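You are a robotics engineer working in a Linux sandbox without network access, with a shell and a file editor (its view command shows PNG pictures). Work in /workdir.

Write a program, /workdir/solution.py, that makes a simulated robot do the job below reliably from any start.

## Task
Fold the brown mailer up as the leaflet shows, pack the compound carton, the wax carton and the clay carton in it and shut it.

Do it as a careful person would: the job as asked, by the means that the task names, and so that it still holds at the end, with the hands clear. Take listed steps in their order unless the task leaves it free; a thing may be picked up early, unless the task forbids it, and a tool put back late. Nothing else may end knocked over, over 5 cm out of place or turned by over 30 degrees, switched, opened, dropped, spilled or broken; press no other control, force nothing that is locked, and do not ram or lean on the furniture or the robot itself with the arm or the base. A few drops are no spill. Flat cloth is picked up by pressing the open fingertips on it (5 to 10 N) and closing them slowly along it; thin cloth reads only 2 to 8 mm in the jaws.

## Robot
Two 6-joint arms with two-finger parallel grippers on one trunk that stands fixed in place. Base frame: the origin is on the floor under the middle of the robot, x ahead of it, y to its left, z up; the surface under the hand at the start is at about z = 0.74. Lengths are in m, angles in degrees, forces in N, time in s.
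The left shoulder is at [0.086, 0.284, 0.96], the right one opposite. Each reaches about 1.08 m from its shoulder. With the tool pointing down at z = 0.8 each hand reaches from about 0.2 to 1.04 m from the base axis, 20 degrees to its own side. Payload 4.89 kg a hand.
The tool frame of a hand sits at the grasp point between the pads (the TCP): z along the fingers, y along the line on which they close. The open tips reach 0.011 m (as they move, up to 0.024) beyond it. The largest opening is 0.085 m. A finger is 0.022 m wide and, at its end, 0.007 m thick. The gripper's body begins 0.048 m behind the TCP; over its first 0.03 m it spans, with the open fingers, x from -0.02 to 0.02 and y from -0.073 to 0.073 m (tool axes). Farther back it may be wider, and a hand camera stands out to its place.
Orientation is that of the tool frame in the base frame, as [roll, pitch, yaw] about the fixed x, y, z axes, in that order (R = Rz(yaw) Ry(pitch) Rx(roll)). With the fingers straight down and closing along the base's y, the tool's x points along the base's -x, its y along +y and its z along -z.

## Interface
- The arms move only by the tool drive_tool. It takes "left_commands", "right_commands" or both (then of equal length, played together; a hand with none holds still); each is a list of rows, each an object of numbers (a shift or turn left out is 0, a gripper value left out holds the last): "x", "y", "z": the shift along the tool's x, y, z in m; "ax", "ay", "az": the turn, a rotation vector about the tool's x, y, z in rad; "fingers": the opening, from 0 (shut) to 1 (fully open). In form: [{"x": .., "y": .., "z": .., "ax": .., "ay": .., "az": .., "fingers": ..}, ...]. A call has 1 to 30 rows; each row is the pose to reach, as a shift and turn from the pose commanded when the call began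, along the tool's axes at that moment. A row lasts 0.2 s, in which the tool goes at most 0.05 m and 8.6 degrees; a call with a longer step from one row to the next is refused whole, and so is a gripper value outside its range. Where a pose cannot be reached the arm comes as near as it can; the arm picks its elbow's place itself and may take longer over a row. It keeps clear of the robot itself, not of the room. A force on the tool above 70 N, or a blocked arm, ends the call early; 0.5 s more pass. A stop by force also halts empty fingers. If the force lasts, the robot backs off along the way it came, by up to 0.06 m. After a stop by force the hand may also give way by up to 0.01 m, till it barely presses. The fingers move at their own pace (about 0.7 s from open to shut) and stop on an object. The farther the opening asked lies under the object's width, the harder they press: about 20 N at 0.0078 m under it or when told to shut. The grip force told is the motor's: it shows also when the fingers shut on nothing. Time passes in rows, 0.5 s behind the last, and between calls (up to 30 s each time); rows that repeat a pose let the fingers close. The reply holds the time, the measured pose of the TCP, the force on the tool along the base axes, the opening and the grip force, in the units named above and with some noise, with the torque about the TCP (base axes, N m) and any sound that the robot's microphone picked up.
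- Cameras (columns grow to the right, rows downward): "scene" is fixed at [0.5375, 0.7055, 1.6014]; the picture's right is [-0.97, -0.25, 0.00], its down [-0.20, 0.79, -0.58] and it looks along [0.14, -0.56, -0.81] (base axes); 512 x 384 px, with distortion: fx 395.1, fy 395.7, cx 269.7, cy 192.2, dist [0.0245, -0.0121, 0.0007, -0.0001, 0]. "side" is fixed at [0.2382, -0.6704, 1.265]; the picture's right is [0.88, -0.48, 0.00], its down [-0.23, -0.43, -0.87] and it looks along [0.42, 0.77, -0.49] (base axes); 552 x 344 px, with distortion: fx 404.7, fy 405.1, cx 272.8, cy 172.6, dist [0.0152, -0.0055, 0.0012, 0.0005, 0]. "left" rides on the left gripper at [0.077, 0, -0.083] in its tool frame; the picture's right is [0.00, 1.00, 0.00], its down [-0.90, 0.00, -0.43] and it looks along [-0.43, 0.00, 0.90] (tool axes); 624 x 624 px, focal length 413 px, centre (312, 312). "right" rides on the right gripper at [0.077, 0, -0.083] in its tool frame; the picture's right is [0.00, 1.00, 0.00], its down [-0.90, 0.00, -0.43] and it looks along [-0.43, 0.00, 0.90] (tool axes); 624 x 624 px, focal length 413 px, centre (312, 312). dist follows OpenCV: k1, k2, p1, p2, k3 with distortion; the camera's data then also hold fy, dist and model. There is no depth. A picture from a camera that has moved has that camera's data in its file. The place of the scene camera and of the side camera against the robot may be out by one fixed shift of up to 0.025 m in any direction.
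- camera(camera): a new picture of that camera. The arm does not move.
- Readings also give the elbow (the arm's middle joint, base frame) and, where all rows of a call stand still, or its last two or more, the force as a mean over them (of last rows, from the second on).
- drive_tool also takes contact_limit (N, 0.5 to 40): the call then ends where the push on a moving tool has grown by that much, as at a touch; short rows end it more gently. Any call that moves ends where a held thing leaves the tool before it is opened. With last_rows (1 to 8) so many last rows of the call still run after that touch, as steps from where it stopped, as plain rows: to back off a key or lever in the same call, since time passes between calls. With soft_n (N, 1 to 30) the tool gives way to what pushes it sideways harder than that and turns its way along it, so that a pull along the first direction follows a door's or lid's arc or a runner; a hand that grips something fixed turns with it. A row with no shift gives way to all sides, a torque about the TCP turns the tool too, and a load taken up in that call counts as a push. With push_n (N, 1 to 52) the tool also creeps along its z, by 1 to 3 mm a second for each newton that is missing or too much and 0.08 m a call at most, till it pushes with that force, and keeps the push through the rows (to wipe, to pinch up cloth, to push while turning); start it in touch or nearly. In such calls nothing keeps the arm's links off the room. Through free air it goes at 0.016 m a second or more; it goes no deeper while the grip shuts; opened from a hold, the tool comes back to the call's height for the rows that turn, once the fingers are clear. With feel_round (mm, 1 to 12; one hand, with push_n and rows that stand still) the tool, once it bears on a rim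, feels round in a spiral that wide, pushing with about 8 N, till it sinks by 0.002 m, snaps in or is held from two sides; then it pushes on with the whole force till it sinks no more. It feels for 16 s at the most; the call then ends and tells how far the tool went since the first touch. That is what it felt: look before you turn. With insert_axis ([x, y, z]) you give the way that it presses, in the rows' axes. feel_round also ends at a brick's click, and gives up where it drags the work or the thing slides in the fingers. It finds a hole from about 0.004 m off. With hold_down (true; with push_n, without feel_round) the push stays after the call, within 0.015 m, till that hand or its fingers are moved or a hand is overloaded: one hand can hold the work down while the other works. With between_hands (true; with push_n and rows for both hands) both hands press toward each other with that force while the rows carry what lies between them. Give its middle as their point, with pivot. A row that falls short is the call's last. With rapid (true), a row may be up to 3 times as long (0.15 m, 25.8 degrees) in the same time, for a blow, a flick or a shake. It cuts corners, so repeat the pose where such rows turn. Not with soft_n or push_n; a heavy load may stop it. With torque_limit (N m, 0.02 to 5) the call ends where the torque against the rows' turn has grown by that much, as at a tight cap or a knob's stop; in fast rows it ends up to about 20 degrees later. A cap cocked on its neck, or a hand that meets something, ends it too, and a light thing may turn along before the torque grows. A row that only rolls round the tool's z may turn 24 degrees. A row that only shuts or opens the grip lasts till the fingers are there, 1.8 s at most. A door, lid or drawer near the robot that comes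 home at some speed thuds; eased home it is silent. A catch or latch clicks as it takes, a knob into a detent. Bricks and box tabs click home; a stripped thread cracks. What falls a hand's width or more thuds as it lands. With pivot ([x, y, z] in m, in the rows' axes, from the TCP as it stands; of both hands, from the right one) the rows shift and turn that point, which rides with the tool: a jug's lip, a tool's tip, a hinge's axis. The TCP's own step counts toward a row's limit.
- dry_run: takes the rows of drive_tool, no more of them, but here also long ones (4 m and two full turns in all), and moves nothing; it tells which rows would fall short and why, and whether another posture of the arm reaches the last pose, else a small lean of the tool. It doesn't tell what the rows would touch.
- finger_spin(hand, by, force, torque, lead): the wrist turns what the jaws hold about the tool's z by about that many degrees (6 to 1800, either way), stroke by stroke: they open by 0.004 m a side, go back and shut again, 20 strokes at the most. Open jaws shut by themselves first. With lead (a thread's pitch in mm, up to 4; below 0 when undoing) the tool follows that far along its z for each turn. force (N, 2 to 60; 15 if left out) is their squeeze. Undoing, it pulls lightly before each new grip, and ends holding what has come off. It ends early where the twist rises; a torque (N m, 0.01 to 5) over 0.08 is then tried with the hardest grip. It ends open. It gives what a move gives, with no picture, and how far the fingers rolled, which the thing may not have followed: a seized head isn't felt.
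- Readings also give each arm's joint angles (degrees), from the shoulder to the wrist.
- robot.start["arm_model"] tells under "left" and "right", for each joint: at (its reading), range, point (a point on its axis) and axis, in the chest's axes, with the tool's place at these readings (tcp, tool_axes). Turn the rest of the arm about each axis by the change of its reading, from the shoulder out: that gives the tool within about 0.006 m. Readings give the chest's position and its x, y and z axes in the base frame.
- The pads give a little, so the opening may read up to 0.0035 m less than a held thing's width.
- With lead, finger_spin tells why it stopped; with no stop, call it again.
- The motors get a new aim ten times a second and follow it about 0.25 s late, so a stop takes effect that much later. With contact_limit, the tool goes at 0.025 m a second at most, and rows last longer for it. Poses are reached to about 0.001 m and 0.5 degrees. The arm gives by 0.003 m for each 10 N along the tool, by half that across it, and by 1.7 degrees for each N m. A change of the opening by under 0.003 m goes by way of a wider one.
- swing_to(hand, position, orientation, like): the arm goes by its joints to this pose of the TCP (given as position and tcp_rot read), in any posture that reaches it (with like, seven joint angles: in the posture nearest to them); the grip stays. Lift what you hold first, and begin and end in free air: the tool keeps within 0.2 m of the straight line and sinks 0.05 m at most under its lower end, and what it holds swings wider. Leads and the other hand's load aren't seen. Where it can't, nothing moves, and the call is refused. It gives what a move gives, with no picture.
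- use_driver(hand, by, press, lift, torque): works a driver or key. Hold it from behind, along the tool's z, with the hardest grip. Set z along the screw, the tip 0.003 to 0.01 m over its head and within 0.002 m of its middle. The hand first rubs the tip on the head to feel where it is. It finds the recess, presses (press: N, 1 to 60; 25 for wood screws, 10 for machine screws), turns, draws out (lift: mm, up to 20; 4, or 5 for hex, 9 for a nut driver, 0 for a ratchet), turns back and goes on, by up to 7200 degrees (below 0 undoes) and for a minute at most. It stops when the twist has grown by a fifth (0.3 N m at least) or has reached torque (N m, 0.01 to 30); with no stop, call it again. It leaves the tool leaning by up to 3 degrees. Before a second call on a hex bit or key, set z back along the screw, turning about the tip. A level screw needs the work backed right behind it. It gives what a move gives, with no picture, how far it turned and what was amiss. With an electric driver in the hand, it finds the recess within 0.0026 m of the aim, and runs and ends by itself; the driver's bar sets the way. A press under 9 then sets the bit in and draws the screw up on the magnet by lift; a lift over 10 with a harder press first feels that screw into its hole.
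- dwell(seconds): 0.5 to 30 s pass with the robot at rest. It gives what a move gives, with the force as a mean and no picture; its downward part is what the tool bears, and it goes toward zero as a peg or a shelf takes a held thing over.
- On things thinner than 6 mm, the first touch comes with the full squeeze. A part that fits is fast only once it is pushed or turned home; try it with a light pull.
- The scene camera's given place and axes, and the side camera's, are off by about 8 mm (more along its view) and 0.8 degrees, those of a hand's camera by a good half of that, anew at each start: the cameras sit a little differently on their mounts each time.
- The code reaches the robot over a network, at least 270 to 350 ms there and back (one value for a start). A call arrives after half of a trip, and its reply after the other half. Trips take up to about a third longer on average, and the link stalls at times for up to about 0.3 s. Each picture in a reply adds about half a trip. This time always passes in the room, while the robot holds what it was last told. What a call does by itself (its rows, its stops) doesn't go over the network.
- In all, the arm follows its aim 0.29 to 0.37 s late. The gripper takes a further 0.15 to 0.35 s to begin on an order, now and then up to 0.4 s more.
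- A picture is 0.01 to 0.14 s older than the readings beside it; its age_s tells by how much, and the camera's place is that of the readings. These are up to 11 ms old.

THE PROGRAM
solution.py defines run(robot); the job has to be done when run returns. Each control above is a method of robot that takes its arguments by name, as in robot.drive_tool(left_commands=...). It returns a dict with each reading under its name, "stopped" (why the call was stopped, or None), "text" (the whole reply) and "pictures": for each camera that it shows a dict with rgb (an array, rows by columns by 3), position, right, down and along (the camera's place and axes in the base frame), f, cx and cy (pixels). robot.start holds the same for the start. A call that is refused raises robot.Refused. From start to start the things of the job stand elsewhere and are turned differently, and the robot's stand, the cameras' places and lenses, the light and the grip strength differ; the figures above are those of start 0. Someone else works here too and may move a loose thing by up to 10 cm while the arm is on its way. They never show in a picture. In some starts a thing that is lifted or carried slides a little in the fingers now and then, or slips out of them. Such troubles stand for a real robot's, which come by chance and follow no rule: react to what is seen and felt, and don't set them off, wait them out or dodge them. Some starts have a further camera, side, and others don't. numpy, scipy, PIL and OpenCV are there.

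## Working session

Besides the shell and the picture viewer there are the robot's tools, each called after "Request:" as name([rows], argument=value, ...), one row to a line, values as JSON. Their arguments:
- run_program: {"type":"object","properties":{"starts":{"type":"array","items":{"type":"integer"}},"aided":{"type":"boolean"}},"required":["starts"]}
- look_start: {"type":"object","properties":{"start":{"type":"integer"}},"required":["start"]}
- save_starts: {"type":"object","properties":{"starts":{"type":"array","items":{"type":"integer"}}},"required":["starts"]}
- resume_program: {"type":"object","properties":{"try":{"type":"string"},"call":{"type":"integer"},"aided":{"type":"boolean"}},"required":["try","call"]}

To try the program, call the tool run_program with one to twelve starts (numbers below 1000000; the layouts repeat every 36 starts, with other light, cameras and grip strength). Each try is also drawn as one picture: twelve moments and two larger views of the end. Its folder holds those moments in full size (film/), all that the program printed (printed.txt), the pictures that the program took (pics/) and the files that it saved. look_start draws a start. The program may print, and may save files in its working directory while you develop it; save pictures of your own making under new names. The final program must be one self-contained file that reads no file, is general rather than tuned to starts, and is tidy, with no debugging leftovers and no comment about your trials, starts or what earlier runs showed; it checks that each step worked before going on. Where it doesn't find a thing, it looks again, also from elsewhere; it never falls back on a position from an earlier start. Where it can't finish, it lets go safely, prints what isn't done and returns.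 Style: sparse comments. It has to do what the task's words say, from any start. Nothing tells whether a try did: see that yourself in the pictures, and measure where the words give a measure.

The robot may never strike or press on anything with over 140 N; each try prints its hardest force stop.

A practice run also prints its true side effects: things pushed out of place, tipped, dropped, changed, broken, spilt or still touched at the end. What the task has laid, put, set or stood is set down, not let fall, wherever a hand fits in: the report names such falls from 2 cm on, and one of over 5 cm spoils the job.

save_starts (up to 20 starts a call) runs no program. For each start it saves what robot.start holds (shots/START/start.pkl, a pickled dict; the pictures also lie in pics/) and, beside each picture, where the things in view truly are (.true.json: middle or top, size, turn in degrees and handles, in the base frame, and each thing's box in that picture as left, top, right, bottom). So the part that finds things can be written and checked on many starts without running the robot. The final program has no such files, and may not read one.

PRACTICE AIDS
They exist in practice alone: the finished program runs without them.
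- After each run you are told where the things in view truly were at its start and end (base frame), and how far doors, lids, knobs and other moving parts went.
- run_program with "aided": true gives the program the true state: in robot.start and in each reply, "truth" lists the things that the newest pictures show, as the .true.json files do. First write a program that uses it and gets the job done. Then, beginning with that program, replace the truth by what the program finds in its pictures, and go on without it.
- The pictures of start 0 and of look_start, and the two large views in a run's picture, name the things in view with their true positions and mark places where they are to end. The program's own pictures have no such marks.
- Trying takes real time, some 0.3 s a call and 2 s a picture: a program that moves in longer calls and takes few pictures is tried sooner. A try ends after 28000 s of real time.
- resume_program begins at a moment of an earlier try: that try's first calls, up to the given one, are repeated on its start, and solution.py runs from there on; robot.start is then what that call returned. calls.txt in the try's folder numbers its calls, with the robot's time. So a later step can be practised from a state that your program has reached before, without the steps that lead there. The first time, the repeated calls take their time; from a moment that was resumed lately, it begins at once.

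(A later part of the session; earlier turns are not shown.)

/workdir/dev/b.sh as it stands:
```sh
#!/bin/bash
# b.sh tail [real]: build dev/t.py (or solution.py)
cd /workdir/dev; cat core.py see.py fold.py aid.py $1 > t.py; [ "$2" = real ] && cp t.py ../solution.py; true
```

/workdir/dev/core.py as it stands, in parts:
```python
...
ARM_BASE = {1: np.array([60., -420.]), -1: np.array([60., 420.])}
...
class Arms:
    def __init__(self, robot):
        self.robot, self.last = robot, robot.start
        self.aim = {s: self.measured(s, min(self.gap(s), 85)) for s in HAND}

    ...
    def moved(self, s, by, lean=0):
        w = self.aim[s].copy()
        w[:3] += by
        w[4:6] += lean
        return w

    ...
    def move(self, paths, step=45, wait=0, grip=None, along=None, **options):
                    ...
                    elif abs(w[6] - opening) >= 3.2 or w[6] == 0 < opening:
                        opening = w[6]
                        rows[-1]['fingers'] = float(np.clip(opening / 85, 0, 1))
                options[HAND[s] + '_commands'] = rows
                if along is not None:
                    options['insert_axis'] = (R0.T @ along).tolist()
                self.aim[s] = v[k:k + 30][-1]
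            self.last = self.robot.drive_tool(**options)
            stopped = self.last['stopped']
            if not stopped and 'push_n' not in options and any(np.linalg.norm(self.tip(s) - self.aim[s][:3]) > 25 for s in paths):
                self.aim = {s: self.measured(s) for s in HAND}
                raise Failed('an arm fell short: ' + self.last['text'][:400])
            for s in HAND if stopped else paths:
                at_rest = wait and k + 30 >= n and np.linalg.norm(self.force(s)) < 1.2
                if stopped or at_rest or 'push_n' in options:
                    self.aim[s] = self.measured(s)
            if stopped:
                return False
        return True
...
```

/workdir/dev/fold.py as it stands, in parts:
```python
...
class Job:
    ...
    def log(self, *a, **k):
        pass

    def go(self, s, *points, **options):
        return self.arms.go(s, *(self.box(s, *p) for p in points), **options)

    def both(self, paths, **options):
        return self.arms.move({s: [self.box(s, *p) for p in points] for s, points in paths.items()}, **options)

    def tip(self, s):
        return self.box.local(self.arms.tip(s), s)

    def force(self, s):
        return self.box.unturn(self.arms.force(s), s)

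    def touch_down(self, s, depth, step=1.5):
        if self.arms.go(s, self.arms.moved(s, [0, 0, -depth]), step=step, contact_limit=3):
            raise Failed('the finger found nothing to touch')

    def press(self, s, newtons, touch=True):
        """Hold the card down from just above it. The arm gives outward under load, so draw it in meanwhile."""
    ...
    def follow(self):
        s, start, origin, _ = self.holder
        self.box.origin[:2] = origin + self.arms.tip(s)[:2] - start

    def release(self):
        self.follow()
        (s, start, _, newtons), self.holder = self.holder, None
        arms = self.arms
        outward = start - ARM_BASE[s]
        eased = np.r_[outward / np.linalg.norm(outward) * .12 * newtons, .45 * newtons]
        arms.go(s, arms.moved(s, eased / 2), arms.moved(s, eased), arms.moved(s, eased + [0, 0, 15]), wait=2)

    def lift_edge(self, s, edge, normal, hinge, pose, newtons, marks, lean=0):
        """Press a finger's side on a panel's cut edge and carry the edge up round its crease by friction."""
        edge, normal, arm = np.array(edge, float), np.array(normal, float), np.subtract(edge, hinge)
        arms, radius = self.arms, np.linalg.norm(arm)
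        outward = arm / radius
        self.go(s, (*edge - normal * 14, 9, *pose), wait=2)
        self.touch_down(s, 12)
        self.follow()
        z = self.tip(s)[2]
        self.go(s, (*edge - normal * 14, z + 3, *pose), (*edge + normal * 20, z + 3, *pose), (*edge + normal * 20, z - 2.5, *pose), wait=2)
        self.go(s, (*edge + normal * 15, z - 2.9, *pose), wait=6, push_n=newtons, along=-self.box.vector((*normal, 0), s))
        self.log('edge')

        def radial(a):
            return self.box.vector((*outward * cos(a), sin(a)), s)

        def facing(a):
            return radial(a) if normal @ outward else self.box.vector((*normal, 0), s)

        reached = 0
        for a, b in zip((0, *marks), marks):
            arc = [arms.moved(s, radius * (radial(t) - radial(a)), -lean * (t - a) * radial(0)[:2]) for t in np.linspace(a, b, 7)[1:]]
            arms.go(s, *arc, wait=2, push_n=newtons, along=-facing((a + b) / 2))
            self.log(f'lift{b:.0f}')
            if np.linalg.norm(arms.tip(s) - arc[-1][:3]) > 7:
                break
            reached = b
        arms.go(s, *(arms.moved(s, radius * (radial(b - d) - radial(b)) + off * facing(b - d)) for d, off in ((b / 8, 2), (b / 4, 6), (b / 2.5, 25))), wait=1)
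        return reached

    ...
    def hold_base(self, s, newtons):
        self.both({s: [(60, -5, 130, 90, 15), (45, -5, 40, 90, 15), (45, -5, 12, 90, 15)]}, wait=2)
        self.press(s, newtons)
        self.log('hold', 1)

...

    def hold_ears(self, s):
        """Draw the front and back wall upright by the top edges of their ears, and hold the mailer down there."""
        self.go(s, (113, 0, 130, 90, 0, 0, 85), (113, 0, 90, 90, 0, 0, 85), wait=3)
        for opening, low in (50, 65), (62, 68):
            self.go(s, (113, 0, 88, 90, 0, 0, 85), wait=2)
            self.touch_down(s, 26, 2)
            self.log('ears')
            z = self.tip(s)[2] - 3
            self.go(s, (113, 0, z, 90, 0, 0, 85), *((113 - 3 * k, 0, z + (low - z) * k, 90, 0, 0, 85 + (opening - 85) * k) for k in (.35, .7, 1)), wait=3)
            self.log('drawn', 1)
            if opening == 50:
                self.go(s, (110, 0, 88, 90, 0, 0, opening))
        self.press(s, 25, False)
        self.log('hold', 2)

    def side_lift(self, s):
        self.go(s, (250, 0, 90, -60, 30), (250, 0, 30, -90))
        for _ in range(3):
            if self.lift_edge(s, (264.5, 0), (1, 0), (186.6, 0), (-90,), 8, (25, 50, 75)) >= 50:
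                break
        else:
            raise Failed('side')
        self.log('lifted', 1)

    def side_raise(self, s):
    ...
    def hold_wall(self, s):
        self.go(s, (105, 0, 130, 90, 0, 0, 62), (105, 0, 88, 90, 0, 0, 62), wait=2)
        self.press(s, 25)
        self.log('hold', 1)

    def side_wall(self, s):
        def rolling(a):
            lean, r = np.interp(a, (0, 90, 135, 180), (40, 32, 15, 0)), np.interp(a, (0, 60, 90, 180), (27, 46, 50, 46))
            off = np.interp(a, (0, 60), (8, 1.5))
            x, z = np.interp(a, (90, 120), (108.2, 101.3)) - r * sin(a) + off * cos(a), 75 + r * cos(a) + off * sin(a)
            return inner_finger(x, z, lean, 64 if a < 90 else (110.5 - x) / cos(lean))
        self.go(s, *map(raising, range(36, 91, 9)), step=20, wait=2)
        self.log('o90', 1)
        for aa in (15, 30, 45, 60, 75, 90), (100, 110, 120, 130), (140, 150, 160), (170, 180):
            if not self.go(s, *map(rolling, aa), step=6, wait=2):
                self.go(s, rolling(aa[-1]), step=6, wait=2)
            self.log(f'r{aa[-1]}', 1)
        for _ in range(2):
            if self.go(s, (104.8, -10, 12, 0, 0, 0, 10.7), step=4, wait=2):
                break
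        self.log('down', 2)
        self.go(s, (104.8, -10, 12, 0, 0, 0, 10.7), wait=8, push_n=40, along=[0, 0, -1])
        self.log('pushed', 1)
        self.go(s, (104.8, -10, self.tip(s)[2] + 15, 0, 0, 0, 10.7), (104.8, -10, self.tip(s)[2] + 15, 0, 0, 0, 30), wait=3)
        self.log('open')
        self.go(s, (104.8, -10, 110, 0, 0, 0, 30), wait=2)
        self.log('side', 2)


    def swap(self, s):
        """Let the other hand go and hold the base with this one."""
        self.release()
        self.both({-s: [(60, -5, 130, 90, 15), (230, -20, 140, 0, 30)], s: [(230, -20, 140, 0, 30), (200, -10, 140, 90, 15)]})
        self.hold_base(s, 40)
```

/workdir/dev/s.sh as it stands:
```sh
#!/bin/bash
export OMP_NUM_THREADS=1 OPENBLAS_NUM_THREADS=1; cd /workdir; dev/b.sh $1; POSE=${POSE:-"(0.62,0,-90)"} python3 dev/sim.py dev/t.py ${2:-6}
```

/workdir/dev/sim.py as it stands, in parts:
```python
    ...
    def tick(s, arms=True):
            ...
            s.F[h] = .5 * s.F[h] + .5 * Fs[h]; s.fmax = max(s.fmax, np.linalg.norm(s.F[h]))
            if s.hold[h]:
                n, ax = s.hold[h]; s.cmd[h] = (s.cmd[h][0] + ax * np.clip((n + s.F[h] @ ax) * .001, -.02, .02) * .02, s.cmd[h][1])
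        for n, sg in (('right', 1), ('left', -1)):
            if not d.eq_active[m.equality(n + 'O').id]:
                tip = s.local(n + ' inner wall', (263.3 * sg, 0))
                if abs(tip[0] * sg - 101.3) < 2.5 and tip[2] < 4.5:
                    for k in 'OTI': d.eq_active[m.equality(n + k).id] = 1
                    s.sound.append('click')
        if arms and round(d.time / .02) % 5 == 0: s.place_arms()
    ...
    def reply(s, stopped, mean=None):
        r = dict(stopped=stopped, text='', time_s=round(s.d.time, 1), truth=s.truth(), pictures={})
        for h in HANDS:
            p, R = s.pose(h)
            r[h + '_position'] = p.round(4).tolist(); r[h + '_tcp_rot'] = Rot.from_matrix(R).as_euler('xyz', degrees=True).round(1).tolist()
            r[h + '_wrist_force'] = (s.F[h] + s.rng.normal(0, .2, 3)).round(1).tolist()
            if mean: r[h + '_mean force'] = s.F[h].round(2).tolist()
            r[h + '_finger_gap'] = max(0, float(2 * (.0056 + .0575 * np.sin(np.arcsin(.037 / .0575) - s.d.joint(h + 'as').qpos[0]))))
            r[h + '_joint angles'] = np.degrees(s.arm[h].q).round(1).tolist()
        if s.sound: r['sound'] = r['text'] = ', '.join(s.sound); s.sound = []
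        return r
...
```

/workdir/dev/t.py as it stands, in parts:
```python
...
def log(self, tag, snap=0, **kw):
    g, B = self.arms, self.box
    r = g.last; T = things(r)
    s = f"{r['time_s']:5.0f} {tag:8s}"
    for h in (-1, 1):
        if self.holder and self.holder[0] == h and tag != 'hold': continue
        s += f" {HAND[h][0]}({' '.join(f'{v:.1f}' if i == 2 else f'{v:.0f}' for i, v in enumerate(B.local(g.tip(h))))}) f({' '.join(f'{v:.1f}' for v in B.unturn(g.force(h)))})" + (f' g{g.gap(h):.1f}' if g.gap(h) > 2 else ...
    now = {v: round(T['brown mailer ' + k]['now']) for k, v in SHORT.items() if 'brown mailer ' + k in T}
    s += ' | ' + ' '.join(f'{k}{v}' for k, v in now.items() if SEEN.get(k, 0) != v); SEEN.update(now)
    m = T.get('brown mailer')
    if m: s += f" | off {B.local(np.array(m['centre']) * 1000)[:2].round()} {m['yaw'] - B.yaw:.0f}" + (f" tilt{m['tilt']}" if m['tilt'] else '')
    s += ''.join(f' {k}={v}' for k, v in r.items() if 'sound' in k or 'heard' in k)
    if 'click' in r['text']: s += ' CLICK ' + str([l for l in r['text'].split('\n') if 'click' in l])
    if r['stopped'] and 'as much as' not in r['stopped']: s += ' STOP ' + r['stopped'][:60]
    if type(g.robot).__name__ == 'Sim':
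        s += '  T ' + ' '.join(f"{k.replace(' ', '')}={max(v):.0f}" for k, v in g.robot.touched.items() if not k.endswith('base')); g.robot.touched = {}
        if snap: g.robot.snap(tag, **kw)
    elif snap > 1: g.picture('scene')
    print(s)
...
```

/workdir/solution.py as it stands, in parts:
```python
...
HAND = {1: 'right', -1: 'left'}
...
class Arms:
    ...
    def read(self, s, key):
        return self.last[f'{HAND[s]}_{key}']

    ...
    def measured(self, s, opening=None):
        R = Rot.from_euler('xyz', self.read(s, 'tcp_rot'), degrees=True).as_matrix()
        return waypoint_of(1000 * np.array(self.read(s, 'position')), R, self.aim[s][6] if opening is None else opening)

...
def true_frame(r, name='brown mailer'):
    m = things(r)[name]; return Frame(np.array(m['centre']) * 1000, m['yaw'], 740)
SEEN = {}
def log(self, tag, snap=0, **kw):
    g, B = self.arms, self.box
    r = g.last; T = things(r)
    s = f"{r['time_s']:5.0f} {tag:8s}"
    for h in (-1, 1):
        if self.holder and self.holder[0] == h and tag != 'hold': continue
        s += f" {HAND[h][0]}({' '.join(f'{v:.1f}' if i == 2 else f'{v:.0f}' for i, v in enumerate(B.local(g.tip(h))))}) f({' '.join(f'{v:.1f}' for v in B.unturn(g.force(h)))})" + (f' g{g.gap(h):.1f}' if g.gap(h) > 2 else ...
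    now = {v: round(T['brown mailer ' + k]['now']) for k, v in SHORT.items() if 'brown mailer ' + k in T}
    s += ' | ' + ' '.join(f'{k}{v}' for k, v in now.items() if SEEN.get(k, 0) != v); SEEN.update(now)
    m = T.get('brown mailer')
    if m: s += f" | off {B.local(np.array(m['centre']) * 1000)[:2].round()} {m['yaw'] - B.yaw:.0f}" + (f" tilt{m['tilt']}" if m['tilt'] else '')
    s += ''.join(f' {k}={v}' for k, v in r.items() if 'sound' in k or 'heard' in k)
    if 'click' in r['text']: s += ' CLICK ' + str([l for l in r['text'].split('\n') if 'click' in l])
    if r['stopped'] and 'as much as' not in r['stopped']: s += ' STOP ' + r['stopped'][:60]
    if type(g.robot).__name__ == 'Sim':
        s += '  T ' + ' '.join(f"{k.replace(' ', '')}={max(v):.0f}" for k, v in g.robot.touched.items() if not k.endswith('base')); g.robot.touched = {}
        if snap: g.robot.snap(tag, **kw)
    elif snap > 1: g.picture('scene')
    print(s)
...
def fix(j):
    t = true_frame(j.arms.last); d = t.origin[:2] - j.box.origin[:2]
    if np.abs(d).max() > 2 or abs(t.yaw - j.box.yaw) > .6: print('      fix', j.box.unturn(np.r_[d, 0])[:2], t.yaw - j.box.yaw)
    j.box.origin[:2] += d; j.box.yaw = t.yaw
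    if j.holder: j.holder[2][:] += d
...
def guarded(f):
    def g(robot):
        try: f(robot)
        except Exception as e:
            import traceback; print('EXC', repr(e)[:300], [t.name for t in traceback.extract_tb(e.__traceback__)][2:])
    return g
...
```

Request:
resume_program(try="012_start6", call=77, aided=true)

```text
start 6: the program ran to its end; ended at 372 s after 65 calls; force stops 0; side effects: none; picture: runs/015_start6/film.png
truly, at the start (base frame, m): brown mailer middle [0.666, 0.009, 0.741], turned -92.0 degrees; compound carton middle [0.612, 0.415, 0.749], turned 87.0 degrees; brown mailer inside top [0.67, 0.009, 0.743], turned -92.0 degrees; wax carton middle [0.636, -0.318, 0.748], turned -4.0 degrees; clay carton middle [0.819, -0.308, 0.748], turned -60.0 degrees; brown mailer left inner wall middle [0.673, 0.236, 0.741], turned to 0.0 degrees (shut 90.0, open 0.0); brown mailer left wall top middle [0.671, 0.196, 0.741], turned to 0.0 degrees (shut 90.0, open 0.0); brown mailer right inner wall middle [0.659, -0.218, 0.741], turned to 0.0 degrees (shut 90.0, open 0.0); brown mailer left outer wall middle [0.67, 0.155, 0.741], turned to 0.0 degrees (shut 90.0, open 0.0); brown mailer right wall top middle [0.66, -0.178, 0.741], turned to 0.0 degrees (shut 90.0, open 0.0); brown mailer left back ear middle [0.775, 0.142, 0.741], turned to 0.0 degrees (shut 90.0, open 0.0); brown mailer right outer wall middle [0.662, -0.137, 0.741], turned to 0.0 degrees (shut 90.0, open 0.0); brown mailer left front ear middle [0.565, 0.148, 0.741], turned to -0.0 degrees (shut 90.0, open 0.0); brown mailer right front ear middle [0.557, -0.124, 0.741], turned to -0.0 degrees (shut 90.0, open 0.0); brown mailer left lid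 wing middle [0.882, 0.128, 0.741], turned to 0.0 degrees (shut 90.0, open 0.0); brown mailer right back ear middle [0.767, -0.13, 0.741], turned to 0.0 degrees (shut 90.0, open 0.0)
truly, at the end (base frame, m): brown mailer middle [0.636, -0.006, 0.741], turned -90.0 degrees; compound carton middle [0.612, 0.415, 0.749], turned 87.0 degrees; brown mailer inside top [0.64, -0.006, 0.743], turned -90.0 degrees; wax carton middle [0.638, -0.313, 0.748], turned -3.0 degrees; clay carton middle [0.819, -0.308, 0.748], turned -60.0 degrees; brown mailer right wall top middle [0.637, -0.163, 0.802], turned to 36.0 degrees (shut 90.0, open 0.0); brown mailer left wall top middle [0.636, 0.151, 0.803], turned to 37.8 degrees (shut 90.0, open 0.0); brown mailer right inner wall middle [0.637, -0.128, 0.817], turned to 76.4 degrees (shut 90.0, open 0.0); brown mailer left inner wall middle [0.636, 0.116, 0.818], turned to 72.9 degrees (shut 90.0, open 0.0); brown mailer left lid wing middle [0.735, 0.12, 0.881], turned to -0.4 degrees (shut 90.0, open 0.0); brown mailer right lid wing middle [0.737, -0.131, 0.881], turned to -1.4 degrees (shut 90.0, open 0.0); brown mailer right outer wall middle [0.637, -0.139, 0.77], turned to 49.1 degrees (shut 90.0, open 0.0); brown mailer left outer wall middle [0.636, 0.127, 0.771], turned to 50.3 degrees (shut 90.0, open 0.0); brown mailer right front ear middle [0.593, -0.116, 0.782], turned to 80.6 degrees (shut 90.0, open 0.0); brown mailer left front ear middle [0.593, 0.104, 0.782], turned to 81.4 degrees (shut 90.0, open 0.0); brown mailer right back ear middle [0.683, -0.116, 0.783], turned to 78.9 degrees (shut 90.0, open 0.0)
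truly, parts that move: brown mailer left inner wall turns from 90 (shut) to 0 (open) degrees: 0 at the start, 0 to 127.9 on the way, 72.9 at the end; brown mailer left wall top turns from 90 (shut) to 0 (open) degrees: 0 at the start, 0 to 69.4 on the way, 37.8 at the end; brown mailer right inner wall turns from 90 (shut) to 0 (open) degrees: 0 at the start, -0.1 to 138.1 on the way, 76.4 at the end; brown mailer left outer wall turns from 90 (shut) to 0 (open) degrees: 0 at the start, 0 to 93.1 on the way, 50.3 at the end; brown mailer right wall top turns from 90 (shut) to 0 (open) degrees: 0 at the start, 0 to 69.4 on the way, 36 at the end; brown mailer left back ear turns from 90 (shut) to 0 (open) degrees: 0 at the start, 0 to 98.8 on the way, 79.3 at the end; brown mailer right outer wall turns from 90 (shut) to 0 (open) degrees: 0 at the start, 0 to 92.5 on the way, 49.1 at the end; brown mailer left front ear turns from 90 (shut) to 0 (open) degrees: -0 at the start, -0 to 99.8 on the way, 81.4 at the end
ff [0. 0.] 0
  289 drawn    l(-110 -1 67.4) f(-0.1 0.4 6.1) g52.5 r(240 -8 59.6) f(0.0 0.2 -0.1) | F90 B88 lfe85 lbe82 lO36 rO38 | off [0. 0.] 0
  294 ears     l(-113 -1 78.5) f(-1.3 -0.2 1.2) g85.2 r(240 -8 59.5) f(-0.1 0.8 0.3) | F82 B79 lfe81 lbe79 | off [0. 0.] 0
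  297 drawn    l(-110 -0 72.2) f(-2.5 -2.6 11.2) g62.8 r(240 -8 59.7) f(-0.1 0.1 -0.0) | F90 B89 lfe85 lbe82 lO23 rO36 lI33 | off [0. 0.] 0
  300 hold     l(-110 -0 68.5) f(0.7 -3.5 24.1) g67.0 r(241 -6 59.9) f(0.0 -0.1 0.2) | F92 B92 lfe84 lO0 | off [0. 2.] 0
      fix [0.5 2.1] 0.0
  303 o90      r(140 -11 81.6) f(0.4 0.1 0.5) g64.4 | rfe89 rbe89 rO76 rT7 rI45 rW-2 | off [0. 1.] 0
  308 r90      r(85 -8 62.9) f(4.5 -0.7 4.9) g66.9 | rfe90 rbe90 lO1 rO87 rT13 rI86 | off [0. 1.] 0
  310 r130     r(86 -9 38.7) f(3.5 0.8 2.5) g49.1 | F91 lfe85 lO6 rO90 rT12 rI124 | off [0. 1.] 0
  312 r160     r(96 -9 32.3) f(-3.2 -2.6 2.8) g27.9 | rT16 rI138 | off [0. 1.] 0
  314 r180     r(102 -9 29.5) f(-9.5 0.6 1.7) g16.5 | lfe84 rT39 rI131 | off [1. 1.] 0
  316 down     r(104 -8 16.4) f(2.1 0.7 9.9) g12.4 | lO7 rT52 rI124 | off [1. 1.] 0
  319 pushed   r(105 -8 7.4) f(4.2 -5.5 30.7) g12.3 | rT69 rI108 | off [1. 1.] 0
  322 open     r(104 -9 8.9) f(-3.1 4.0 8.9) g29.4 | rI106 | off [1. 1.] 0
  324 side     r(107 -11 93.9) f(0.2 -0.6 0.6) g29.4 | rT66 rI105 | off [1. 1.] 0
  339 hold     l(-240 -8 43.6) f(-0.0 -0.1 -0.0) r(103 1 87.9) f(-5.7 -0.5 24.4) g62.2 | F81 B79 rfe81 rbe83 lO11 rO52 rT28 rI85 | off [10.  3.] 0
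      fix [10.1  2.8] 0.0
  342 o90      l(-139 -10 81.7) f(-0.0 0.4 1.1) g64.5 | lfe86 lbe86 rbe85 lO74 lT6 lI51 rI86 rW-1 | off [0. 0.] 0
  347 r90      l(-84 -10 60.6) f(-0.9 0.0 1.8) g64.5 | lfe90 rfe82 lbe90 rbe86 lO90 lT12 lI84 rI87 | off [0. 0.] 0
  349 r130     l(-87 -10 38.1) f(-0.4 0.0 1.4) g49.7 | rbe87 lO89 lT10 lI122 | off [0. 0.] 0
  353 r160     l(-97 -9 30.9) f(2.8 0.4 0.9) g27.3 | rfe84 rbe88 lO90 lT30 lI128 rI88 | off [0. 0.] 0
  355 r180     l(-103 -10 28.7) f(7.2 3.3 0.2) g11.5 | lT54 lI123 | off [0. 0.] 0
  358 down     l(-105 -10 12.9) f(3.1 -0.0 1.9) g10.8 | rfe85 rbe90 lT58 lI121 | off [0. 0.] 0
  361 pushed   l(-104 -9 7.4) f(-0.2 -6.5 30.3) g10.8 | lT69 lI110 rI89 | off [0. 0.] 0
  364 open     l(-106 -10 8.7) f(1.6 -1.4 8.7) g29.5 | rI90 | off [ 1. -0.] 0
  366 side     l(-103 -11 90.7) f(-0.3 -0.7 0.7) g29.5 | lfe85 lbe84 rbe91 lO51 lT38 lI74 | off [ 1. -0.] 0
  372 end      l(-230 -21 160.6) f(0.9 0.4 -0.7) | lfe81 rfe81 rbe79 lO50 rO49 rT36 lI73 rI76 | off [1. 0.] 0
```

```bash
cd /workdir; cat runs/015_start6/printed.txt | cut -c1-200 | head -16; ls runs/015_start6/pics; cat runs/015_start6/calls.txt | cut -c1-160 | sed -n 95,150p
```

```text
  224 o90      l(-68 -11 98.3) f(-1.3 0.4 1.4) | F73 B71 lfe100 rfe80 lbe99 rbe79 lO93 lT10 lI60 | off [0. 0.] 0
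  227 back     l(-241 -12 60.1) f(-0.7 0.0 0.3) | lfe81 lbe79 lO45 lT1 lI34 | off [0. 0.] 0
  242 hold     l(-45 -4 5.8) f(6.4 0.6 39.2) r(230 -18 141.7) f(0.1 -0.0 -0.1) |  | off [0. 0.] 0
  255 edge     r(274 1 1.1) f(4.0 -0.3 2.2) |  | off [ 0. -0.] 0
  258 lift25   r(267 1 32.8) f(6.7 -1.0 1.2) | rT12 rI12 | off [-1. -0.] 0
  260 lift50   r(246 1 60.6) f(4.6 -0.4 2.9) | rT15 rI37 | off [-1. -0.] 0
  263 lift75   r(214 1 75.1) f(2.2 -0.4 4.6) | rT12 rI68 | off [-1. -0.] 0
  264 lifted   r(266 1 70.1) f(0.3 0.7 0.7) | rT2 rI32 | off [-1. -0.] 0
  273 o90      r(67 -9 99.0) f(1.4 -0.2 1.6) | B70 rfe98 rbe97 rO92 rT11 rI58 | off [-1. -0.] 0
  276 back     r(239 -8 59.9) f(0.9 -0.8 0.2) | rfe80 rO45 rT3 rI33 | off [-1. -0.] 0
  286 ears     l(-113 -0 80.2) f(0.2 -0.5 1.2) g85.3 r(240 -8 59.5) f(-0.3 -0.2 0.3) | lO44 | off [0. 0.] 0
  289 drawn    l(-110 -1 67.4) f(-0.1 0.4 6.1) g52.5 r(240 -8 59.6) f(0.0 0.2 -0.1) | F90 B88 lfe85 lbe82 lO36 rO38 | off [0. 0.] 0
  294 ears     l(-113 -1 78.5) f(-1.3 -0.2 1.2) g85.2 r(240 -8 59.5) f(-0.1 0.8 0.3) | F82 B79 lfe81 lbe79 | off [0. 0.] 0
  297 drawn    l(-110 -0 72.2) f(-2.5 -2.6 11.2) g62.8 r(240 -8 59.7) f(-0.1 0.1 -0.0) | F90 B89 lfe85 lbe82 lO23 rO36 lI33 | off [0. 0.] 0
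  300 hold     l(-110 -0 68.5) f(0.7 -3.5 24.1) g67.0 r(241 -6 59.9) f(0.0 -0.1 0.2) | F92 B92 lfe84 lO0 | off [0. 2.] 0
      fix [0.5 2.1] 0.0
144_scene.json
144_scene.png
152_scene.json
152_scene.png
156_scene.json
156_scene.png
171_scene.json
171_scene.png
175_scene.json
175_scene.png
178_scene.json
178_scene.png
95 264.5 s drive_tool
96 271.6 s drive_tool
97 273.3 s drive_tool
98 276.3 s drive_tool
99 278.4 s drive_tool
100 279.9 s drive_tool
101 282.2 s drive_tool
102 283.7 s drive_tool
103 285.8 s drive_tool
104 288.8 s drive_tool
105 290.0 s drive_tool
106 291.5 s drive_tool
107 293.8 s drive_tool
108 296.7 s drive_tool
109 299.6 s drive_tool
110 299.9 s camera
111 303.3 s drive_tool
112 307.6 s drive_tool
113 310.1 s drive_tool
114 312.1 s drive_tool
115 313.9 s drive_tool
116 316.3 s drive_tool
117 316.6 s camera
118 319.4 s drive_tool
119 321.8 s drive_tool
120 323.6 s drive_tool
121 323.9 s camera
122 325.9 s drive_tool
123 330.2 s drive_tool
124 334.6 s drive_tool
125 336.1 s drive_tool
126 339.1 s drive_tool
127 342.3 s drive_tool
128 346.6 s drive_tool
129 349.2 s drive_tool
130 351.2 s drive_tool
131 352.8 s drive_tool
132 354.6 s drive_tool
133 355.8 s drive_tool
134 358.1 s drive_tool
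135 358.5 s camera
136 361.4 s drive_tool
137 363.9 s drive_tool
138 365.7 s drive_tool
139 366.0 s camera
140 367.9 s drive_tool
141 371.8 s drive_tool
142 372.1 s camera
```

```bash
cd /workdir/dev
python3 - <<'E'
s=open('fold.py').read()
a=s.index("        for _ in range(2):\n            if self.go(s, (104.8, -10, 12"); b=s.index("    def swap(self, s):")
s=s[:a]+'''        self.seat_tabs(s)

    def seat_tabs(self, s):
        for opening, newtons in (7, 45), (2, 52), (8, 52):
            for _ in range(2):
                if self.go(s, (105, -10, min(14, self.tip(s)[2]), 0, 0, 0, opening), step=4, wait=2):
                    break
            self.log('down')
            self.arms.go(s, self.arms.aim[s], wait=10, push_n=newtons, along=[0, 0, -1])
            self.log('pushed', 1)
            if self.tip(s)[2] < 5.8:
                break
        z = self.tip(s)[2]
        self.go(s, (105, -10, z + 15, 0, 0, 0, opening), (105, -10, z + 15, 0, 0, 0, 30), wait=3)
        self.log('open')
        self.go(s, (105, -10, 110, 0, 0, 0, 30), wait=2)
        self.log('side', 2)

'''+s[b:]
open('fold.py','w').write(s)
s=open('aid.py').read()
s=s.replace("now = {v: round(T['brown mailer ' + k]['now']) for","now = {v: round(T['brown mailer ' + k]['now'], 1 if FINE else None) for").replace("SEEN = {}","SEEN = {}; FINE = False")
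open('aid.py','w').write(s)
E
cat > e7.py <<'E'
FINE = True
def run(robot):
    j = Job(robot); j.box = true_frame(robot.start); j.arms.aim[1] = j.arms.measured(1, 10.7); j.arms.aim[-1] = j.arms.measured(-1, 62)
    j.holder = -1, j.arms.tip(-1)[:2], j.box.origin[:2].copy(), 25
    j.seat_tabs(1)
    j.release(); j.go(-1, (113, 0, 170, 90, 0, 0, 62), (250, -10, 170, 0, 30), (240, -10, 45, 0, 45)); j.log('free', 2)
    if SEEN.get('rO', 0) < 80: return
    fix(j); j.hold_wall(1); fix(j)
    j.side_wall(-1)
    j.release(); j.both({s: [(j.tip(s)[0], -10, 140, 0, 15), (230, -20, 160, 0, 15)] for s in HAND}); j.log('end', 2)
run = guarded(run)
E
./b.sh e7.py real; python3 -m py_compile ../solution.py && echo ok
```

```text
ok
```

Request:
resume_program(try="015_start6", call=115, aided=true)

```text
start 6: the program ran to its end; ended at 387 s after 28 calls; force stops 0; side effects: parcel left front ear is still touched; picture: runs/016_start6/film.png
truly, at the start (base frame, m): brown mailer middle [0.666, 0.009, 0.741], turned -92.0 degrees; compound carton middle [0.612, 0.415, 0.749], turned 87.0 degrees; brown mailer inside top [0.67, 0.009, 0.743], turned -92.0 degrees; wax carton middle [0.636, -0.318, 0.748], turned -4.0 degrees; clay carton middle [0.819, -0.308, 0.748], turned -60.0 degrees; brown mailer left inner wall middle [0.673, 0.236, 0.741], turned to 0.0 degrees (shut 90.0, open 0.0); brown mailer left wall top middle [0.671, 0.196, 0.741], turned to 0.0 degrees (shut 90.0, open 0.0); brown mailer right inner wall middle [0.659, -0.218, 0.741], turned to 0.0 degrees (shut 90.0, open 0.0); brown mailer left outer wall middle [0.67, 0.155, 0.741], turned to 0.0 degrees (shut 90.0, open 0.0); brown mailer right wall top middle [0.66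, -0.178, 0.741], turned to 0.0 degrees (shut 90.0, open 0.0); brown mailer left back ear middle [0.775, 0.142, 0.741], turned to 0.0 degrees (shut 90.0, open 0.0); brown mailer right outer wall middle [0.662, -0.137, 0.741], turned to 0.0 degrees (shut 90.0, open 0.0); brown mailer left front ear middle [0.565, 0.148, 0.741], turned to -0.0 degrees (shut 90.0, open 0.0); brown mailer right front ear middle [0.557, -0.124, 0.741], turned to -0.0 degrees (shut 90.0, open 0.0); brown mailer left lid wing middle [0.882, 0.128, 0.741], turned to 0.0 degrees (shut 90.0, open 0.0); brown mailer right back ear middle [0.767, -0.13, 0.741], turned to 0.0 degrees (shut 90.0, open 0.0)
truly, at the end (base frame, m): brown mailer middle [0.481, 0.225, 0.778], turned 131.0 degrees; compound carton middle [0.612, 0.415, 0.749], turned 87.0 degrees; brown mailer inside top [0.478, 0.222, 0.778], turned 131.0 degrees; wax carton middle [0.638, -0.313, 0.748], turned -3.0 degrees; clay carton middle [0.819, -0.308, 0.748], turned -60.0 degrees; brown mailer left front ear middle [0.577, 0.226, 0.908], turned to -47.7 degrees (shut 90.0, open 0.0); brown mailer left outer wall middle [0.554, 0.137, 0.868], turned to 11.1 degrees (shut 90.0, open 0.0); brown mailer left wall top middle [0.57, 0.113, 0.897], turned to 10.8 degrees (shut 90.0, open 0.0); brown mailer left inner wall middle [0.541, 0.126, 0.915], turned to 93.9 degrees (shut 90.0, open 0.0); brown mailer front wall middle [0.496, 0.286, 0.829], turned to 86.4 degrees (shut 90.0, open 0.0); brown mailer left back ear middle [0.493, 0.131, 0.858], turned to 79.9 degrees (shut 90.0, open 0.0); brown mailer left lid wing middle [0.411, 0.105, 0.931], turned to -1.0 degrees (shut 90.0, open 0.0); brown mailer back wall middle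 [0.418, 0.175, 0.783], turned to 84.9 degrees (shut 90.0, open 0.0); brown mailer right front ear middle [0.422, 0.327, 0.759], turned to 89.6 degrees (shut 90.0, open 0.0); brown mailer lid middle [0.345, 0.182, 0.858], turned to 0.3 degrees (shut 90.0, open 0.0); brown mailer right inner wall middle [0.403, 0.293, 0.748], turned to 88.4 degrees (shut 90.0, open 0.0)
truly, parts that move: brown mailer left inner wall turns from 90 (shut) to 0 (open) degrees: 0 at the start, 0 to 154.9 on the way, 93.9 at the end; brown mailer left wall top turns from 90 (shut) to 0 (open) degrees: 0 at the start, -0.1 to 25.6 on the way, 10.8 at the end; brown mailer right inner wall turns from 90 (shut) to 0 (open) degrees: 0 at the start, -0.1 to 138.1 on the way, 88.4 at the end; brown mailer left outer wall turns from 90 (shut) to 0 (open) degrees: 0 at the start, -1.6 to 93.1 on the way, 11.1 at the end; brown mailer right wall top turns from 90 (shut) to 0 (open) degrees: 0 at the start, 0 to 94.4 on the way, 93.5 at the end; brown mailer left back ear turns from 90 (shut) to 0 (open) degrees: 0 at the start, 0 to 98.8 on the way, 79.9 at the end; brown mailer right outer wall turns from 90 (shut) to 0 (open) degrees: 0 at the start, 0 to 92.5 on the way, 89.6 at the end; brown mailer left front ear turns from 90 (shut) to 0 (open) degrees: -0 at the start, -47.7 to 99.8 on the way, -47.7 at the end
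5) g9.6 | lfe84.0 rfe90.0 lbe81.8 rbe90.0 lO6.7 rO90.4 lT0.9 rT56.0 lI33.0 rI123.1 lW-0.4 | off [0. 0.] 0
  319 pushed   r(105 -8 7.3) f(-1.9 -6.2 35.7) g9.1 | lfe83.8 rfe89.7 rbe89.7 lO7.1 rO90.0 rT68.5 rI111.5 | off [0. 0.] 0
  321 down     r(105 -8 7.3) f(-3.2 -3.0 43.7) g9.1 | rfe89.6 rbe89.6 rO89.9 rT69.8 rI110.3 | off [0. 0.] 0
  324 pushed   r(105 -8 7.2) f(-1.9 -4.5 51.1) g9.1 | rT70.5 rI109.5 | off [0. 0.] 0
  327 down     r(105 -8 6.9) f(-0.9 1.2 49.0) g9.7 | rT71.0 rI108.8 | off [0. 0.] 0
  330 pushed   r(105 -8 5.6) f(-1.1 0.4 51.1) g9.2 | lO8.0 rO89.8 rT87.6 rI92.8 | off [0. 0.] 0 heard=click, click CLICK ['heard: click, click']
  332 open     r(106 -11 7.0) f(-4.0 9.2 19.3) g30.2 | lfe84.2 lbe81.7 lO7.8 rO89.7 rT88.1 rI92.3 | off [ 1. -1.] 0
  334 side     r(107 -15 85.7) f(0.3 -0.2 0.4) g30.2 | lfe84.6 lbe81.5 lO7.5 rT87.8 rW-1.5 | off [ 1. -1.] -1 tilt1
  341 free     l(-241 -9 45.0) f(0.3 -0.1 -0.4) r(108 -15 85.4) f(-0.2 -0.4 0.5) g30.2 | F91.0 Lid-0.9 lO1.6 lT0.3 rT87.1 lI31.4 rW-1.4 | off [10.  1.] 0
      fix [10.4  0.6] 0.0
  350 hold     l(-251 -10 45.2) f(-0.1 0.1 0.2) r(105 -0 78.2) f(-0.5 -2.2 24.6) g62.7 | Lid-1.0 lO2.9 lT-0.1 rT88.0 lI28.9 | off [-0.  4.] 0
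      fix [-0.   3.5] 0.0
  354 o90      l(-139 -9 82.3) f(-1.0 -0.5 0.6) g64.4 | lfe81.4 rfe90.0 lbe79.3 rbe90.0 lO9.6 rO90.3 lT10.1 rT89.5 lI96.6 rI90.9 | off [4. 1.] 0
  358 r90      l(-84 -10 60.5) f(-0.4 0.2 0.9) g64.4 | lfe88.3 lbe88.4 lO22.2 lT9.4 rT89.6 lI143.3 rI90.8 | off [4. 1.] 0
  362 r130     l(-86 -10 38.1) f(-0.4 0.5 0.9) g49.4 | lfe83.1 lbe82.6 lO12.4 lT7.5 lI154.1 rI90.7 | off [4. 1.] 0
  364 r160     l(-98 -10 29.2) f(-0.2 0.5 1.1) g26.3 | lfe82.7 lbe80.6 lO7.5 lT8.2 lI154.8 | off [4. 1.] 0
  365 r180     l(-105 -10 28.5) f(-0.3 -0.2 0.6) g10.9 | lfe83.1 lbe81.0 lO9.0 lT7.2 lI154.9 | off [4. 1.] 0
  368 down     l(-105 -10 13.7) f(-0.8 0.2 1.8) g6.3 | lfe84.7 lbe81.9 lO7.4 lT20.1 lI154.4 | off [4. 1.] 0
  371 pushed   l(-104 -10 3.1) f(-2.0 -7.9 32.8) g6.8 | lfe86.1 lbe79.2 lO0.0 lT25.6 | off [4. 1.] 0
  378 open     l(-105 -10 0.5) f(4.1 1.1 4.4) g33.3 | lfe86.5 lT25.4 rT89.7 lI154.1 rI90.6 rW-1.3 | off [3. 1.] 0
  380 side     l(-106 -11 89.8) f(5.1 -0.2 -1.0) g30.3 | F87.7 lfe86.0 rfe89.6 lbe79.1 rbe89.6 lO-1.6 rO89.6 lT25.2 rT94.4 rI85.9 | off [-19.   0.] 0 tilt23
  386 end      l(-230 -20 162.8) f(0.1 -0.2 -0.9) g3.2 r(230 -22 158.7) f(0.4 0.9 -0.1) | F86.4 B84.9 Lid0.3 lfe-47.7 lbe79.9 lO11.1 lT10.8 lI93.9 rI88.4 lW-1.0 | off [-231. -158.] 221 tilt42
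```

```bash
cd /workdir/dev
python3 - <<'E'
s=open('fold.py').read()
a=s.index("    def seat_tabs(self, s):"); b=s.index("    def swap(self, s):")
s=s[:a]+'''    def seat_tabs(self, s):
        """With the jaws loosely round the double wall, press its top down with the palm till both tabs click."""
        arms = self.arms
        arms.clicks = 0
        for opening in 8.5, 5, 8.5, 11.8, 8:
            for _ in range(2):
                if self.go(s, (105, -10, min(14, self.tip(s)[2]), 0, 0, 0, opening), step=4, wait=2):
                    break
            self.log('down')
            arms.go(s, arms.aim[s], wait=10, push_n=52, along=[0, 0, -1])
            self.log('pushed', 1)
            if arms.clicks < 2:
                arms.go(s, arms.moved(s, [0, 0, -5]), step=1.5, wait=3)
                self.log('more')
                if arms.clicks < 2:
                    arms.go(s, arms.moved(s, [0, 0, 5]))
            if arms.clicks >= 2:
                break
        self.ease(s, arms.force(s)[2], 3)
        arms.go(s, np.r_[arms.aim[s][:6], 26], wait=3)
        self.log('open')
        self.go(s, (105, -10, 110, 0, 0, 0, 26), wait=2)
        self.log('side', 2)
        return arms.clicks >= 2

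'''+s[b:]
a=s.index("    def release(self):"); b=s.index("    def lift_edge(")
s=s[:a]+'''    def ease(self, s, newtons, rise):
        arms = self.arms
        outward = arms.tip(s)[:2] - ARM_BASE[s]
        eased = np.r_[outward / np.linalg.norm(outward) * .12 * newtons, .45 * newtons]
        arms.go(s, arms.moved(s, eased / 2), arms.moved(s, eased), arms.moved(s, eased + [0, 0, rise]), wait=2)

    def release(self):
        self.follow()
        (s, _, _, newtons), self.holder = self.holder, None
        self.ease(s, newtons, 15)

'''+s[b:]
a=s.index("    def hold_ears(self, s):"); b=s.index("    def side_lift(self, s):")
s=s[:a]+'''    def hold_ears(self, s):
        """Draw the front and back wall upright by the top edges of their ears, and hold the mailer down there."""
        self.go(s, (113, 0, 130, 90, 0, 0, 85), (113, 0, 90, 90, 0, 0, 85), wait=3)
        for opening, low, x in (50, 65, 101), (62, 68, 102):
            self.go(s, (113, 0, 88, 90, 0, 0, 85), wait=2)
            self.touch_down(s, 26, 2)
            self.log('ears')
            z = self.tip(s)[2] - 2.5
            self.go(s, (113, 0, z, 90, 0, 0, 85), (107, 0, z, 90, 0, 0, 85), (x, 0, z, 90, 0, 0, 85),
                    *((x, 0, z + (low - z) * k, 90, 0, 0, 85 + (opening - 85) * k) for k in (.35, .7, 1)), wait=3)
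            self.log('drawn', 1)
            if opening == 50:
                self.go(s, (x, 0, 88, 90, 0, 0, opening))
        self.press(s, 25, False)
        self.log('hold', 2)

'''+s[b:]
open('fold.py','w').write(s)
s=open('core.py').read()
s=s.replace("self.robot, self.last = robot, robot.start\n","self.robot, self.last, self.clicks = robot, robot.start, 0\n")
s=s.replace("            stopped = self.last['stopped']\n","            stopped = self.last['stopped']\n            self.clicks += str(self.last.get('heard')).count('click')\n")
open('core.py','w').write(s)
s=open('sim.py').read()
s=s.replace("s.sound.append('click')","s.sound += ['click'] * 2").replace("r['sound'] = r['text']","r['heard']")
open('sim.py','w').write(s)
s=open('aid.py').read()
s=s.replace("""    if 'click' in r['text']: s += ' CLICK ' + str([l for l in r['text'].split('\\n') if 'click' in l])\n""","")
open('aid.py','w').write(s)
E
cat > e7.py <<'E'
def rest(j):
    j.release(); j.go(-1, (60, -5, 130, 90, 15)); fix(j)
    j.hold_ears(-1); fix(j)
    if not j.side_wall(1): return
    j.release(); j.go(-1, (102, -5, 100, 90, 0, -5, 62), (102, -20, 170, 90, 0, -5, 30), (250, -20, 170, 0, 30), (250, -10, 45, 0, 45)); j.log('free'); fix(j)
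    j.hold_wall(1); fix(j)
    if SEEN['lO'] < 25: return
    j.side_wall(-1)
    j.release(); j.both({s: [(j.tip(s)[0], -20, 140, j.arms.aim[s][3] * s, 0, -5), (230, -40, 180, 0, 15)] for s in HAND}); j.log('end', 2)
def run(robot):
    j = Job(robot); j.box = true_frame(robot.start); j.arms.aim[1][6] = 0; j.arms.aim[-1][6] = 0
    if type(robot).__name__ == 'Sim':
        j.holder = 1, j.arms.tip(1)[:2], j.box.origin[:2].copy(), 40
        j.side_raise(-1)
        j.go(-1, (250, -10, 170, 0, 25))
        j.release(); j.both({1: [(60, -5, 130, 90, 15), (230, -20, 140, 0, 30)], -1: [(250, -10, 170, 0, 25), (120, -10, 180, 90, 15)]}); j.hold_base(-1, 40); fix(j)
        j.side_lift(1); j.side_raise(1)
    else: j.holder = -1, j.arms.tip(-1)[:2], j.box.origin[:2].copy(), 40
    rest(j)
run = guarded(run)
E
sed -i 's/self.seat_tabs(s)$/return self.seat_tabs(s)/' fold.py
time POSE="(0.65,0,-90)" LOAD=ears SAVE=side ./s.sh e7.py | cut -c1-200 | tail -32
```

```text
  217 drawn    l(-102 1 71.5) f(-0.7 -1.0 11.2) g63.5 r(241 -10 60.0) f(0.0 0.0 0.0) | F92 B92 Lid-4 lfe101 rfe89 lbe100 rbe89 | off [0. 1.] -1  T l:leftbackear=6 l:leftfrontear=6 l*:lid=1
  219 hold     l(-102 1 70.9) f(0.6 0.9 25.0) g64.5 r(241 -10 60.0) f(0.0 0.0 0.0) | Lid-3 rI32 | off [0. 2.] -1  T l:leftfrontear=14 l*:lid=1 l:leftbackear=13
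      fix [0.3 1.5] -1.0
  222 o90      r(139 -10 81.5) f(0.8 -0.1 0.4) g64.3 | lfe100 rfe90 rbe90 rO81 rT3 rI36 | off [0. 0.] 1  T l:leftfrontear=14 l*:lid=1 l:leftbackear=11 r*:rightinnerwall=0 r:rightinnerwall=1
  225 r90      r(85 -10 61.3) f(2.4 -0.0 3.8) g65.3 | lbe99 lO42 rO85 rT12 rI87 | off [-1.  0.] 0  T l:leftfrontear=14 l*:lid=1 l:leftbackear=12 r:rightinnerwall=3 r:rightouterwall=2
  227 r130     r(87 -10 39.2) f(1.5 0.0 4.2) g51.0 | rO86 rT11 rI121 | off [-1.  0.] 0  T l:leftfrontear=14 l*:lid=1 l:leftbackear=11 r:rightouterwall=6 r:rightinnerwall=3
  228 r160     r(96 -10 30.1) f(-3.4 0.2 0.9) g27.9 | rO90 rT12 rI144 rW-2 | off [0. 0.] 0  T l:leftfrontear=14 l*:lid=1 l:leftbackear=12 r:rightouterwall=10 r:rightinnerwall=11
  230 r180     r(103 -10 28.3) f(-4.4 -0.0 -1.5) g12.3 | lbe98 rO91 rT35 rI139 | off [0. 0.] 0  T l:leftfrontear=13 l*:lid=0 l:leftbackear=12 r:rightinnerwall=6 r:rightouterwall=5
  231 down     r(104 -10 14.5) f(-2.0 0.2 2.1) g12.0 | Lid-2 lfe99 lbe97 rT39 rI137 rW-1 | off [0. 0.] 0  T l:leftfrontear=13 l*:lid=0 l:leftbackear=12 r:rightouterwall=2 r:rightinnerwall=3
      !! 231.2 right hand body geom 1 touches right wall top 2.6N
  234 pushed   r(104 -7 6.6) f(5.6 -6.4 51.9) g13.1 | B91 lbe96 rO89 rT81 lI30 rI96 rW0 | off [0. 0.] 1  T l:leftfrontear=13 l*:lid=0 l:leftbackear=13 r:rightouterwall=9 r:rightinnerwall=3 r*:rightwal
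  235 more     r(103 -5 6.3) f(7.0 -6.1 66.2) g13.0 | rT82 rI95 | off [0. 1.] 1  T l:leftfrontear=12 l*:lid=0 l:leftbackear=13 r:rightouterwall=7 r*:rightwalltop=39 r:rightinnerwall=1
  238 open     r(102 -4 15.5) f(-0.4 -0.0 0.1) g26.2 | rT80 rI90 | off [0. 1.] 1  T l:leftfrontear=13 l*:lid=1 l:leftbackear=14 r:rightouterwall=8 r*:rightwalltop=37 r:rightinnerwall=3
  239 side     r(105 -10 109.9) f(0.0 0.0 0.0) g26.1 | rI89 | off [0. 1.] 1  T l:leftfrontear=12 l*:lid=0 l:leftbackear=13
  245 free     l(-250 -10 45.0) f(0.0 0.0 -0.2) r(105 -10 109.9) f(0.0 0.3 0.2) g26.1 | Lid0 lfe89 lbe88 | off [-1.  1.] 1  T l:leftfrontear=11 l*:lid=1 l:leftbackear=12
      fix [-0.6  1.3] 1.0
  251 hold     l(-249 -7 45.0) f(0.0 0.0 0.0) r(105 0 78.0) f(-0.3 0.8 24.9) g64.8 | B90 lbe87 rT82 rI88 | off [0. 1.] 0  T r:rightwalltop=6
  254 o90      l(-139 -10 81.5) f(-0.8 -0.1 0.3) g64.3 | B89 lfe90 lbe89 lO81 lT2 lI35 | off [0. 0.] 0  T r:rightwalltop=6 l*:leftinnerwall=0 l:leftinnerwall=1
  258 r90      l(-84 -10 60.9) f(-0.6 0.0 2.6) g64.8 | lbe90 lO90 lT13 lI84 | off [0. 0.] 0  T l:leftinnerwall=2 r:rightwalltop=6
  259 r130     l(-87 -10 38.6) f(0.3 0.0 2.3) g49.9 | lO89 lT11 lI121 | off [0. 0.] 0  T l:leftinnerwall=1 r:rightwalltop=6 l:leftouterwall=2
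  261 r160     l(-96 -10 30.2) f(3.0 0.1 1.2) g27.8 | lO90 lT12 lI144 | off [0. 0.] 0  T l:leftinnerwall=3 r:rightwalltop=6 l:leftouterwall=4
  262 r180     l(-104 -10 28.5) f(4.6 0.1 -1.4) g12.2 | lO91 lT36 lI138 | off [-0. -1.] 0  T l:leftouterwall=5 l:leftinnerwall=5 r:rightwalltop=6
  263 down     l(-104 -10 14.5) f(2.0 0.3 1.8) g11.9 | lT39 lI137 | off [-0. -1.] 0  T l:leftouterwall=3 l:leftinnerwall=3 r:rightwalltop=6
      !! 263.5 left hand body geom 1 touches left wall top 2.4N
  266 pushed   l(-103 -7 5.5) f(-4.5 -6.7 52.0) g13.4 | F91 lO90 lT92 rT89 lI85 | off [0. 0.] -1  T l:leftouterwall=12 l:leftinnerwall=3 r:rightwalltop=6 l*:leftwalltop=30
  268 more     l(-103 -5 5.3) f(-5.2 -6.8 66.6) g13.1 |  | off [1. 1.] -1  T l:leftouterwall=8 l*:leftwalltop=30 l:leftinnerwall=1 r:rightwalltop=5
  269 down     l(-105 -6 5.6) f(-3.4 5.4 52.4) g9.5 | F88 lO89 rT90 lI89 | off [1. 1.] -1 heard=click, click  T l:leftouterwall=16 l*:leftwalltop=28 l:leftinnerwall=1 r:rightwalltop=4
  271 pushed   l(-104 -7 5.6) f(-2.2 2.3 52.0) g9.1 | lO90 rO90 lT91 rI89 | off [ 1. -0.] 0  T l:leftouterwall=11 l*:leftwalltop=19 l:leftinnerwall=4 r:rightwalltop=4
  274 open     l(-103 -8 14.7) f(0.0 0.0 -0.0) g26.1 | lO89 rO89 lT86 | off [ 1. -0.] 0  T l:leftouterwall=6 l*:leftwalltop=18 l:leftinnerwall=6 r:rightwalltop=5
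  275 side     l(-105 -10 110.0) f(0.0 0.0 -0.0) g26.1 | F87 | off [ 1. -0.] 0  T r:rightwalltop=4
  280 end      | B88 lT85 rT85 | off [1. 0.] 0  T r:rightwalltop=4
robot 280s, real 13s, calls 65, fmax 67
real	0m13.662s
user	0m13.122s
sys	0m0.243s
```

```bash
cd /workdir/dev; python3 - <<'E'
s=open('fold.py').read()
a=s.index("        for opening in 8.5, 5, 8.5, 11.8, 8:"); b=s.index("        self.ease(s, arms.force(s)[2], 3)")
s=s[:a]+'''        for _ in range(2):
            if self.go(s, (105, -10, 14, 0, 0, 0, 8), step=4, wait=2):
                break
        self.log('down')
        arms.go(s, arms.aim[s], wait=10, push_n=52, along=[0, 0, -1])
        for deeper, opening in (3.5, 8), (0, 4), (0, 8), (0, 11.5), (0, 7), (0, 1), (0, 8.5):
            self.log('pushed', 1)
            if arms.clicks >= 2:
                break
            arms.go(s, np.r_[arms.moved(s, [0, 0, -deeper])[:6], opening], step=1.5, wait=4)
'''+s[b:]
open('fold.py','w').write(s)
E
POSE="(0.65,0,-90)" LOAD=ears SAVE=side ./s.sh e7.py | cut -c1-150 | grep -E "pushed|side|end|EXC"; ./b.sh e7.py real
```

```text
  234 pushed   r(104 -7 6.6) f(5.6 -6.4 51.9) g13.1 | B91 lbe96 rO89 rT81 lI30 rI96 rW0 | off [0. 0.] 1  T l:leftfrontear=13 l*:lid=0 l:leftbackear=13
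  235 pushed   r(103 -5 6.4) f(6.4 -5.2 61.9) g12.9 | rT82 | off [0. 1.] 1  T l:leftfrontear=12 l*:lid=0 l:leftbackear=13 r:rightouterwall=7 r*:rightw
  236 pushed   r(104 -4 6.3) f(9.4 -3.3 61.5) g9.8 | rT84 | off [-1.  1.] 1 heard=click, click  T l:leftfrontear=12 l*:lid=0 l:leftbackear=13 r:righto
  240 side     r(105 -10 110.0) f(0.0 0.0 0.0) g26.1 | rI89 | off [-1.  1.] 1  T l:leftfrontear=12 l*:lid=0 l:leftbackear=13
  267 pushed   l(-103 -7 5.5) f(-4.5 -6.5 52.0) g13.4 | F91 lO90 lT92 rT89 lI85 | off [0. 0.] 0  T l:leftouterwall=10 l:leftinnerwall=3 r:rightwalltop
  268 pushed   l(-103 -5 5.4) f(-4.6 -5.6 62.2) g13.1 |  | off [0. 1.] 0  T l:leftouterwall=5 l*:leftwalltop=27 l:leftinnerwall=1 r:rightwalltop=5
  270 pushed   l(-104 -5 5.5) f(-9.0 -3.8 62.6) g9.5 | F90 rO90 lI89 | off [1. 1.] 0 heard=click, click  T l:leftouterwall=14 l*:leftwalltop=27 l:left
  273 side     l(-105 -10 110.0) f(0.0 0.0 -0.0) g26.1 |  | off [1. 1.] 0  T r:rightwalltop=4
  278 end      | rO89 lT85 rT85 | off [1. 1.] 0  T r:rightwalltop=4
```

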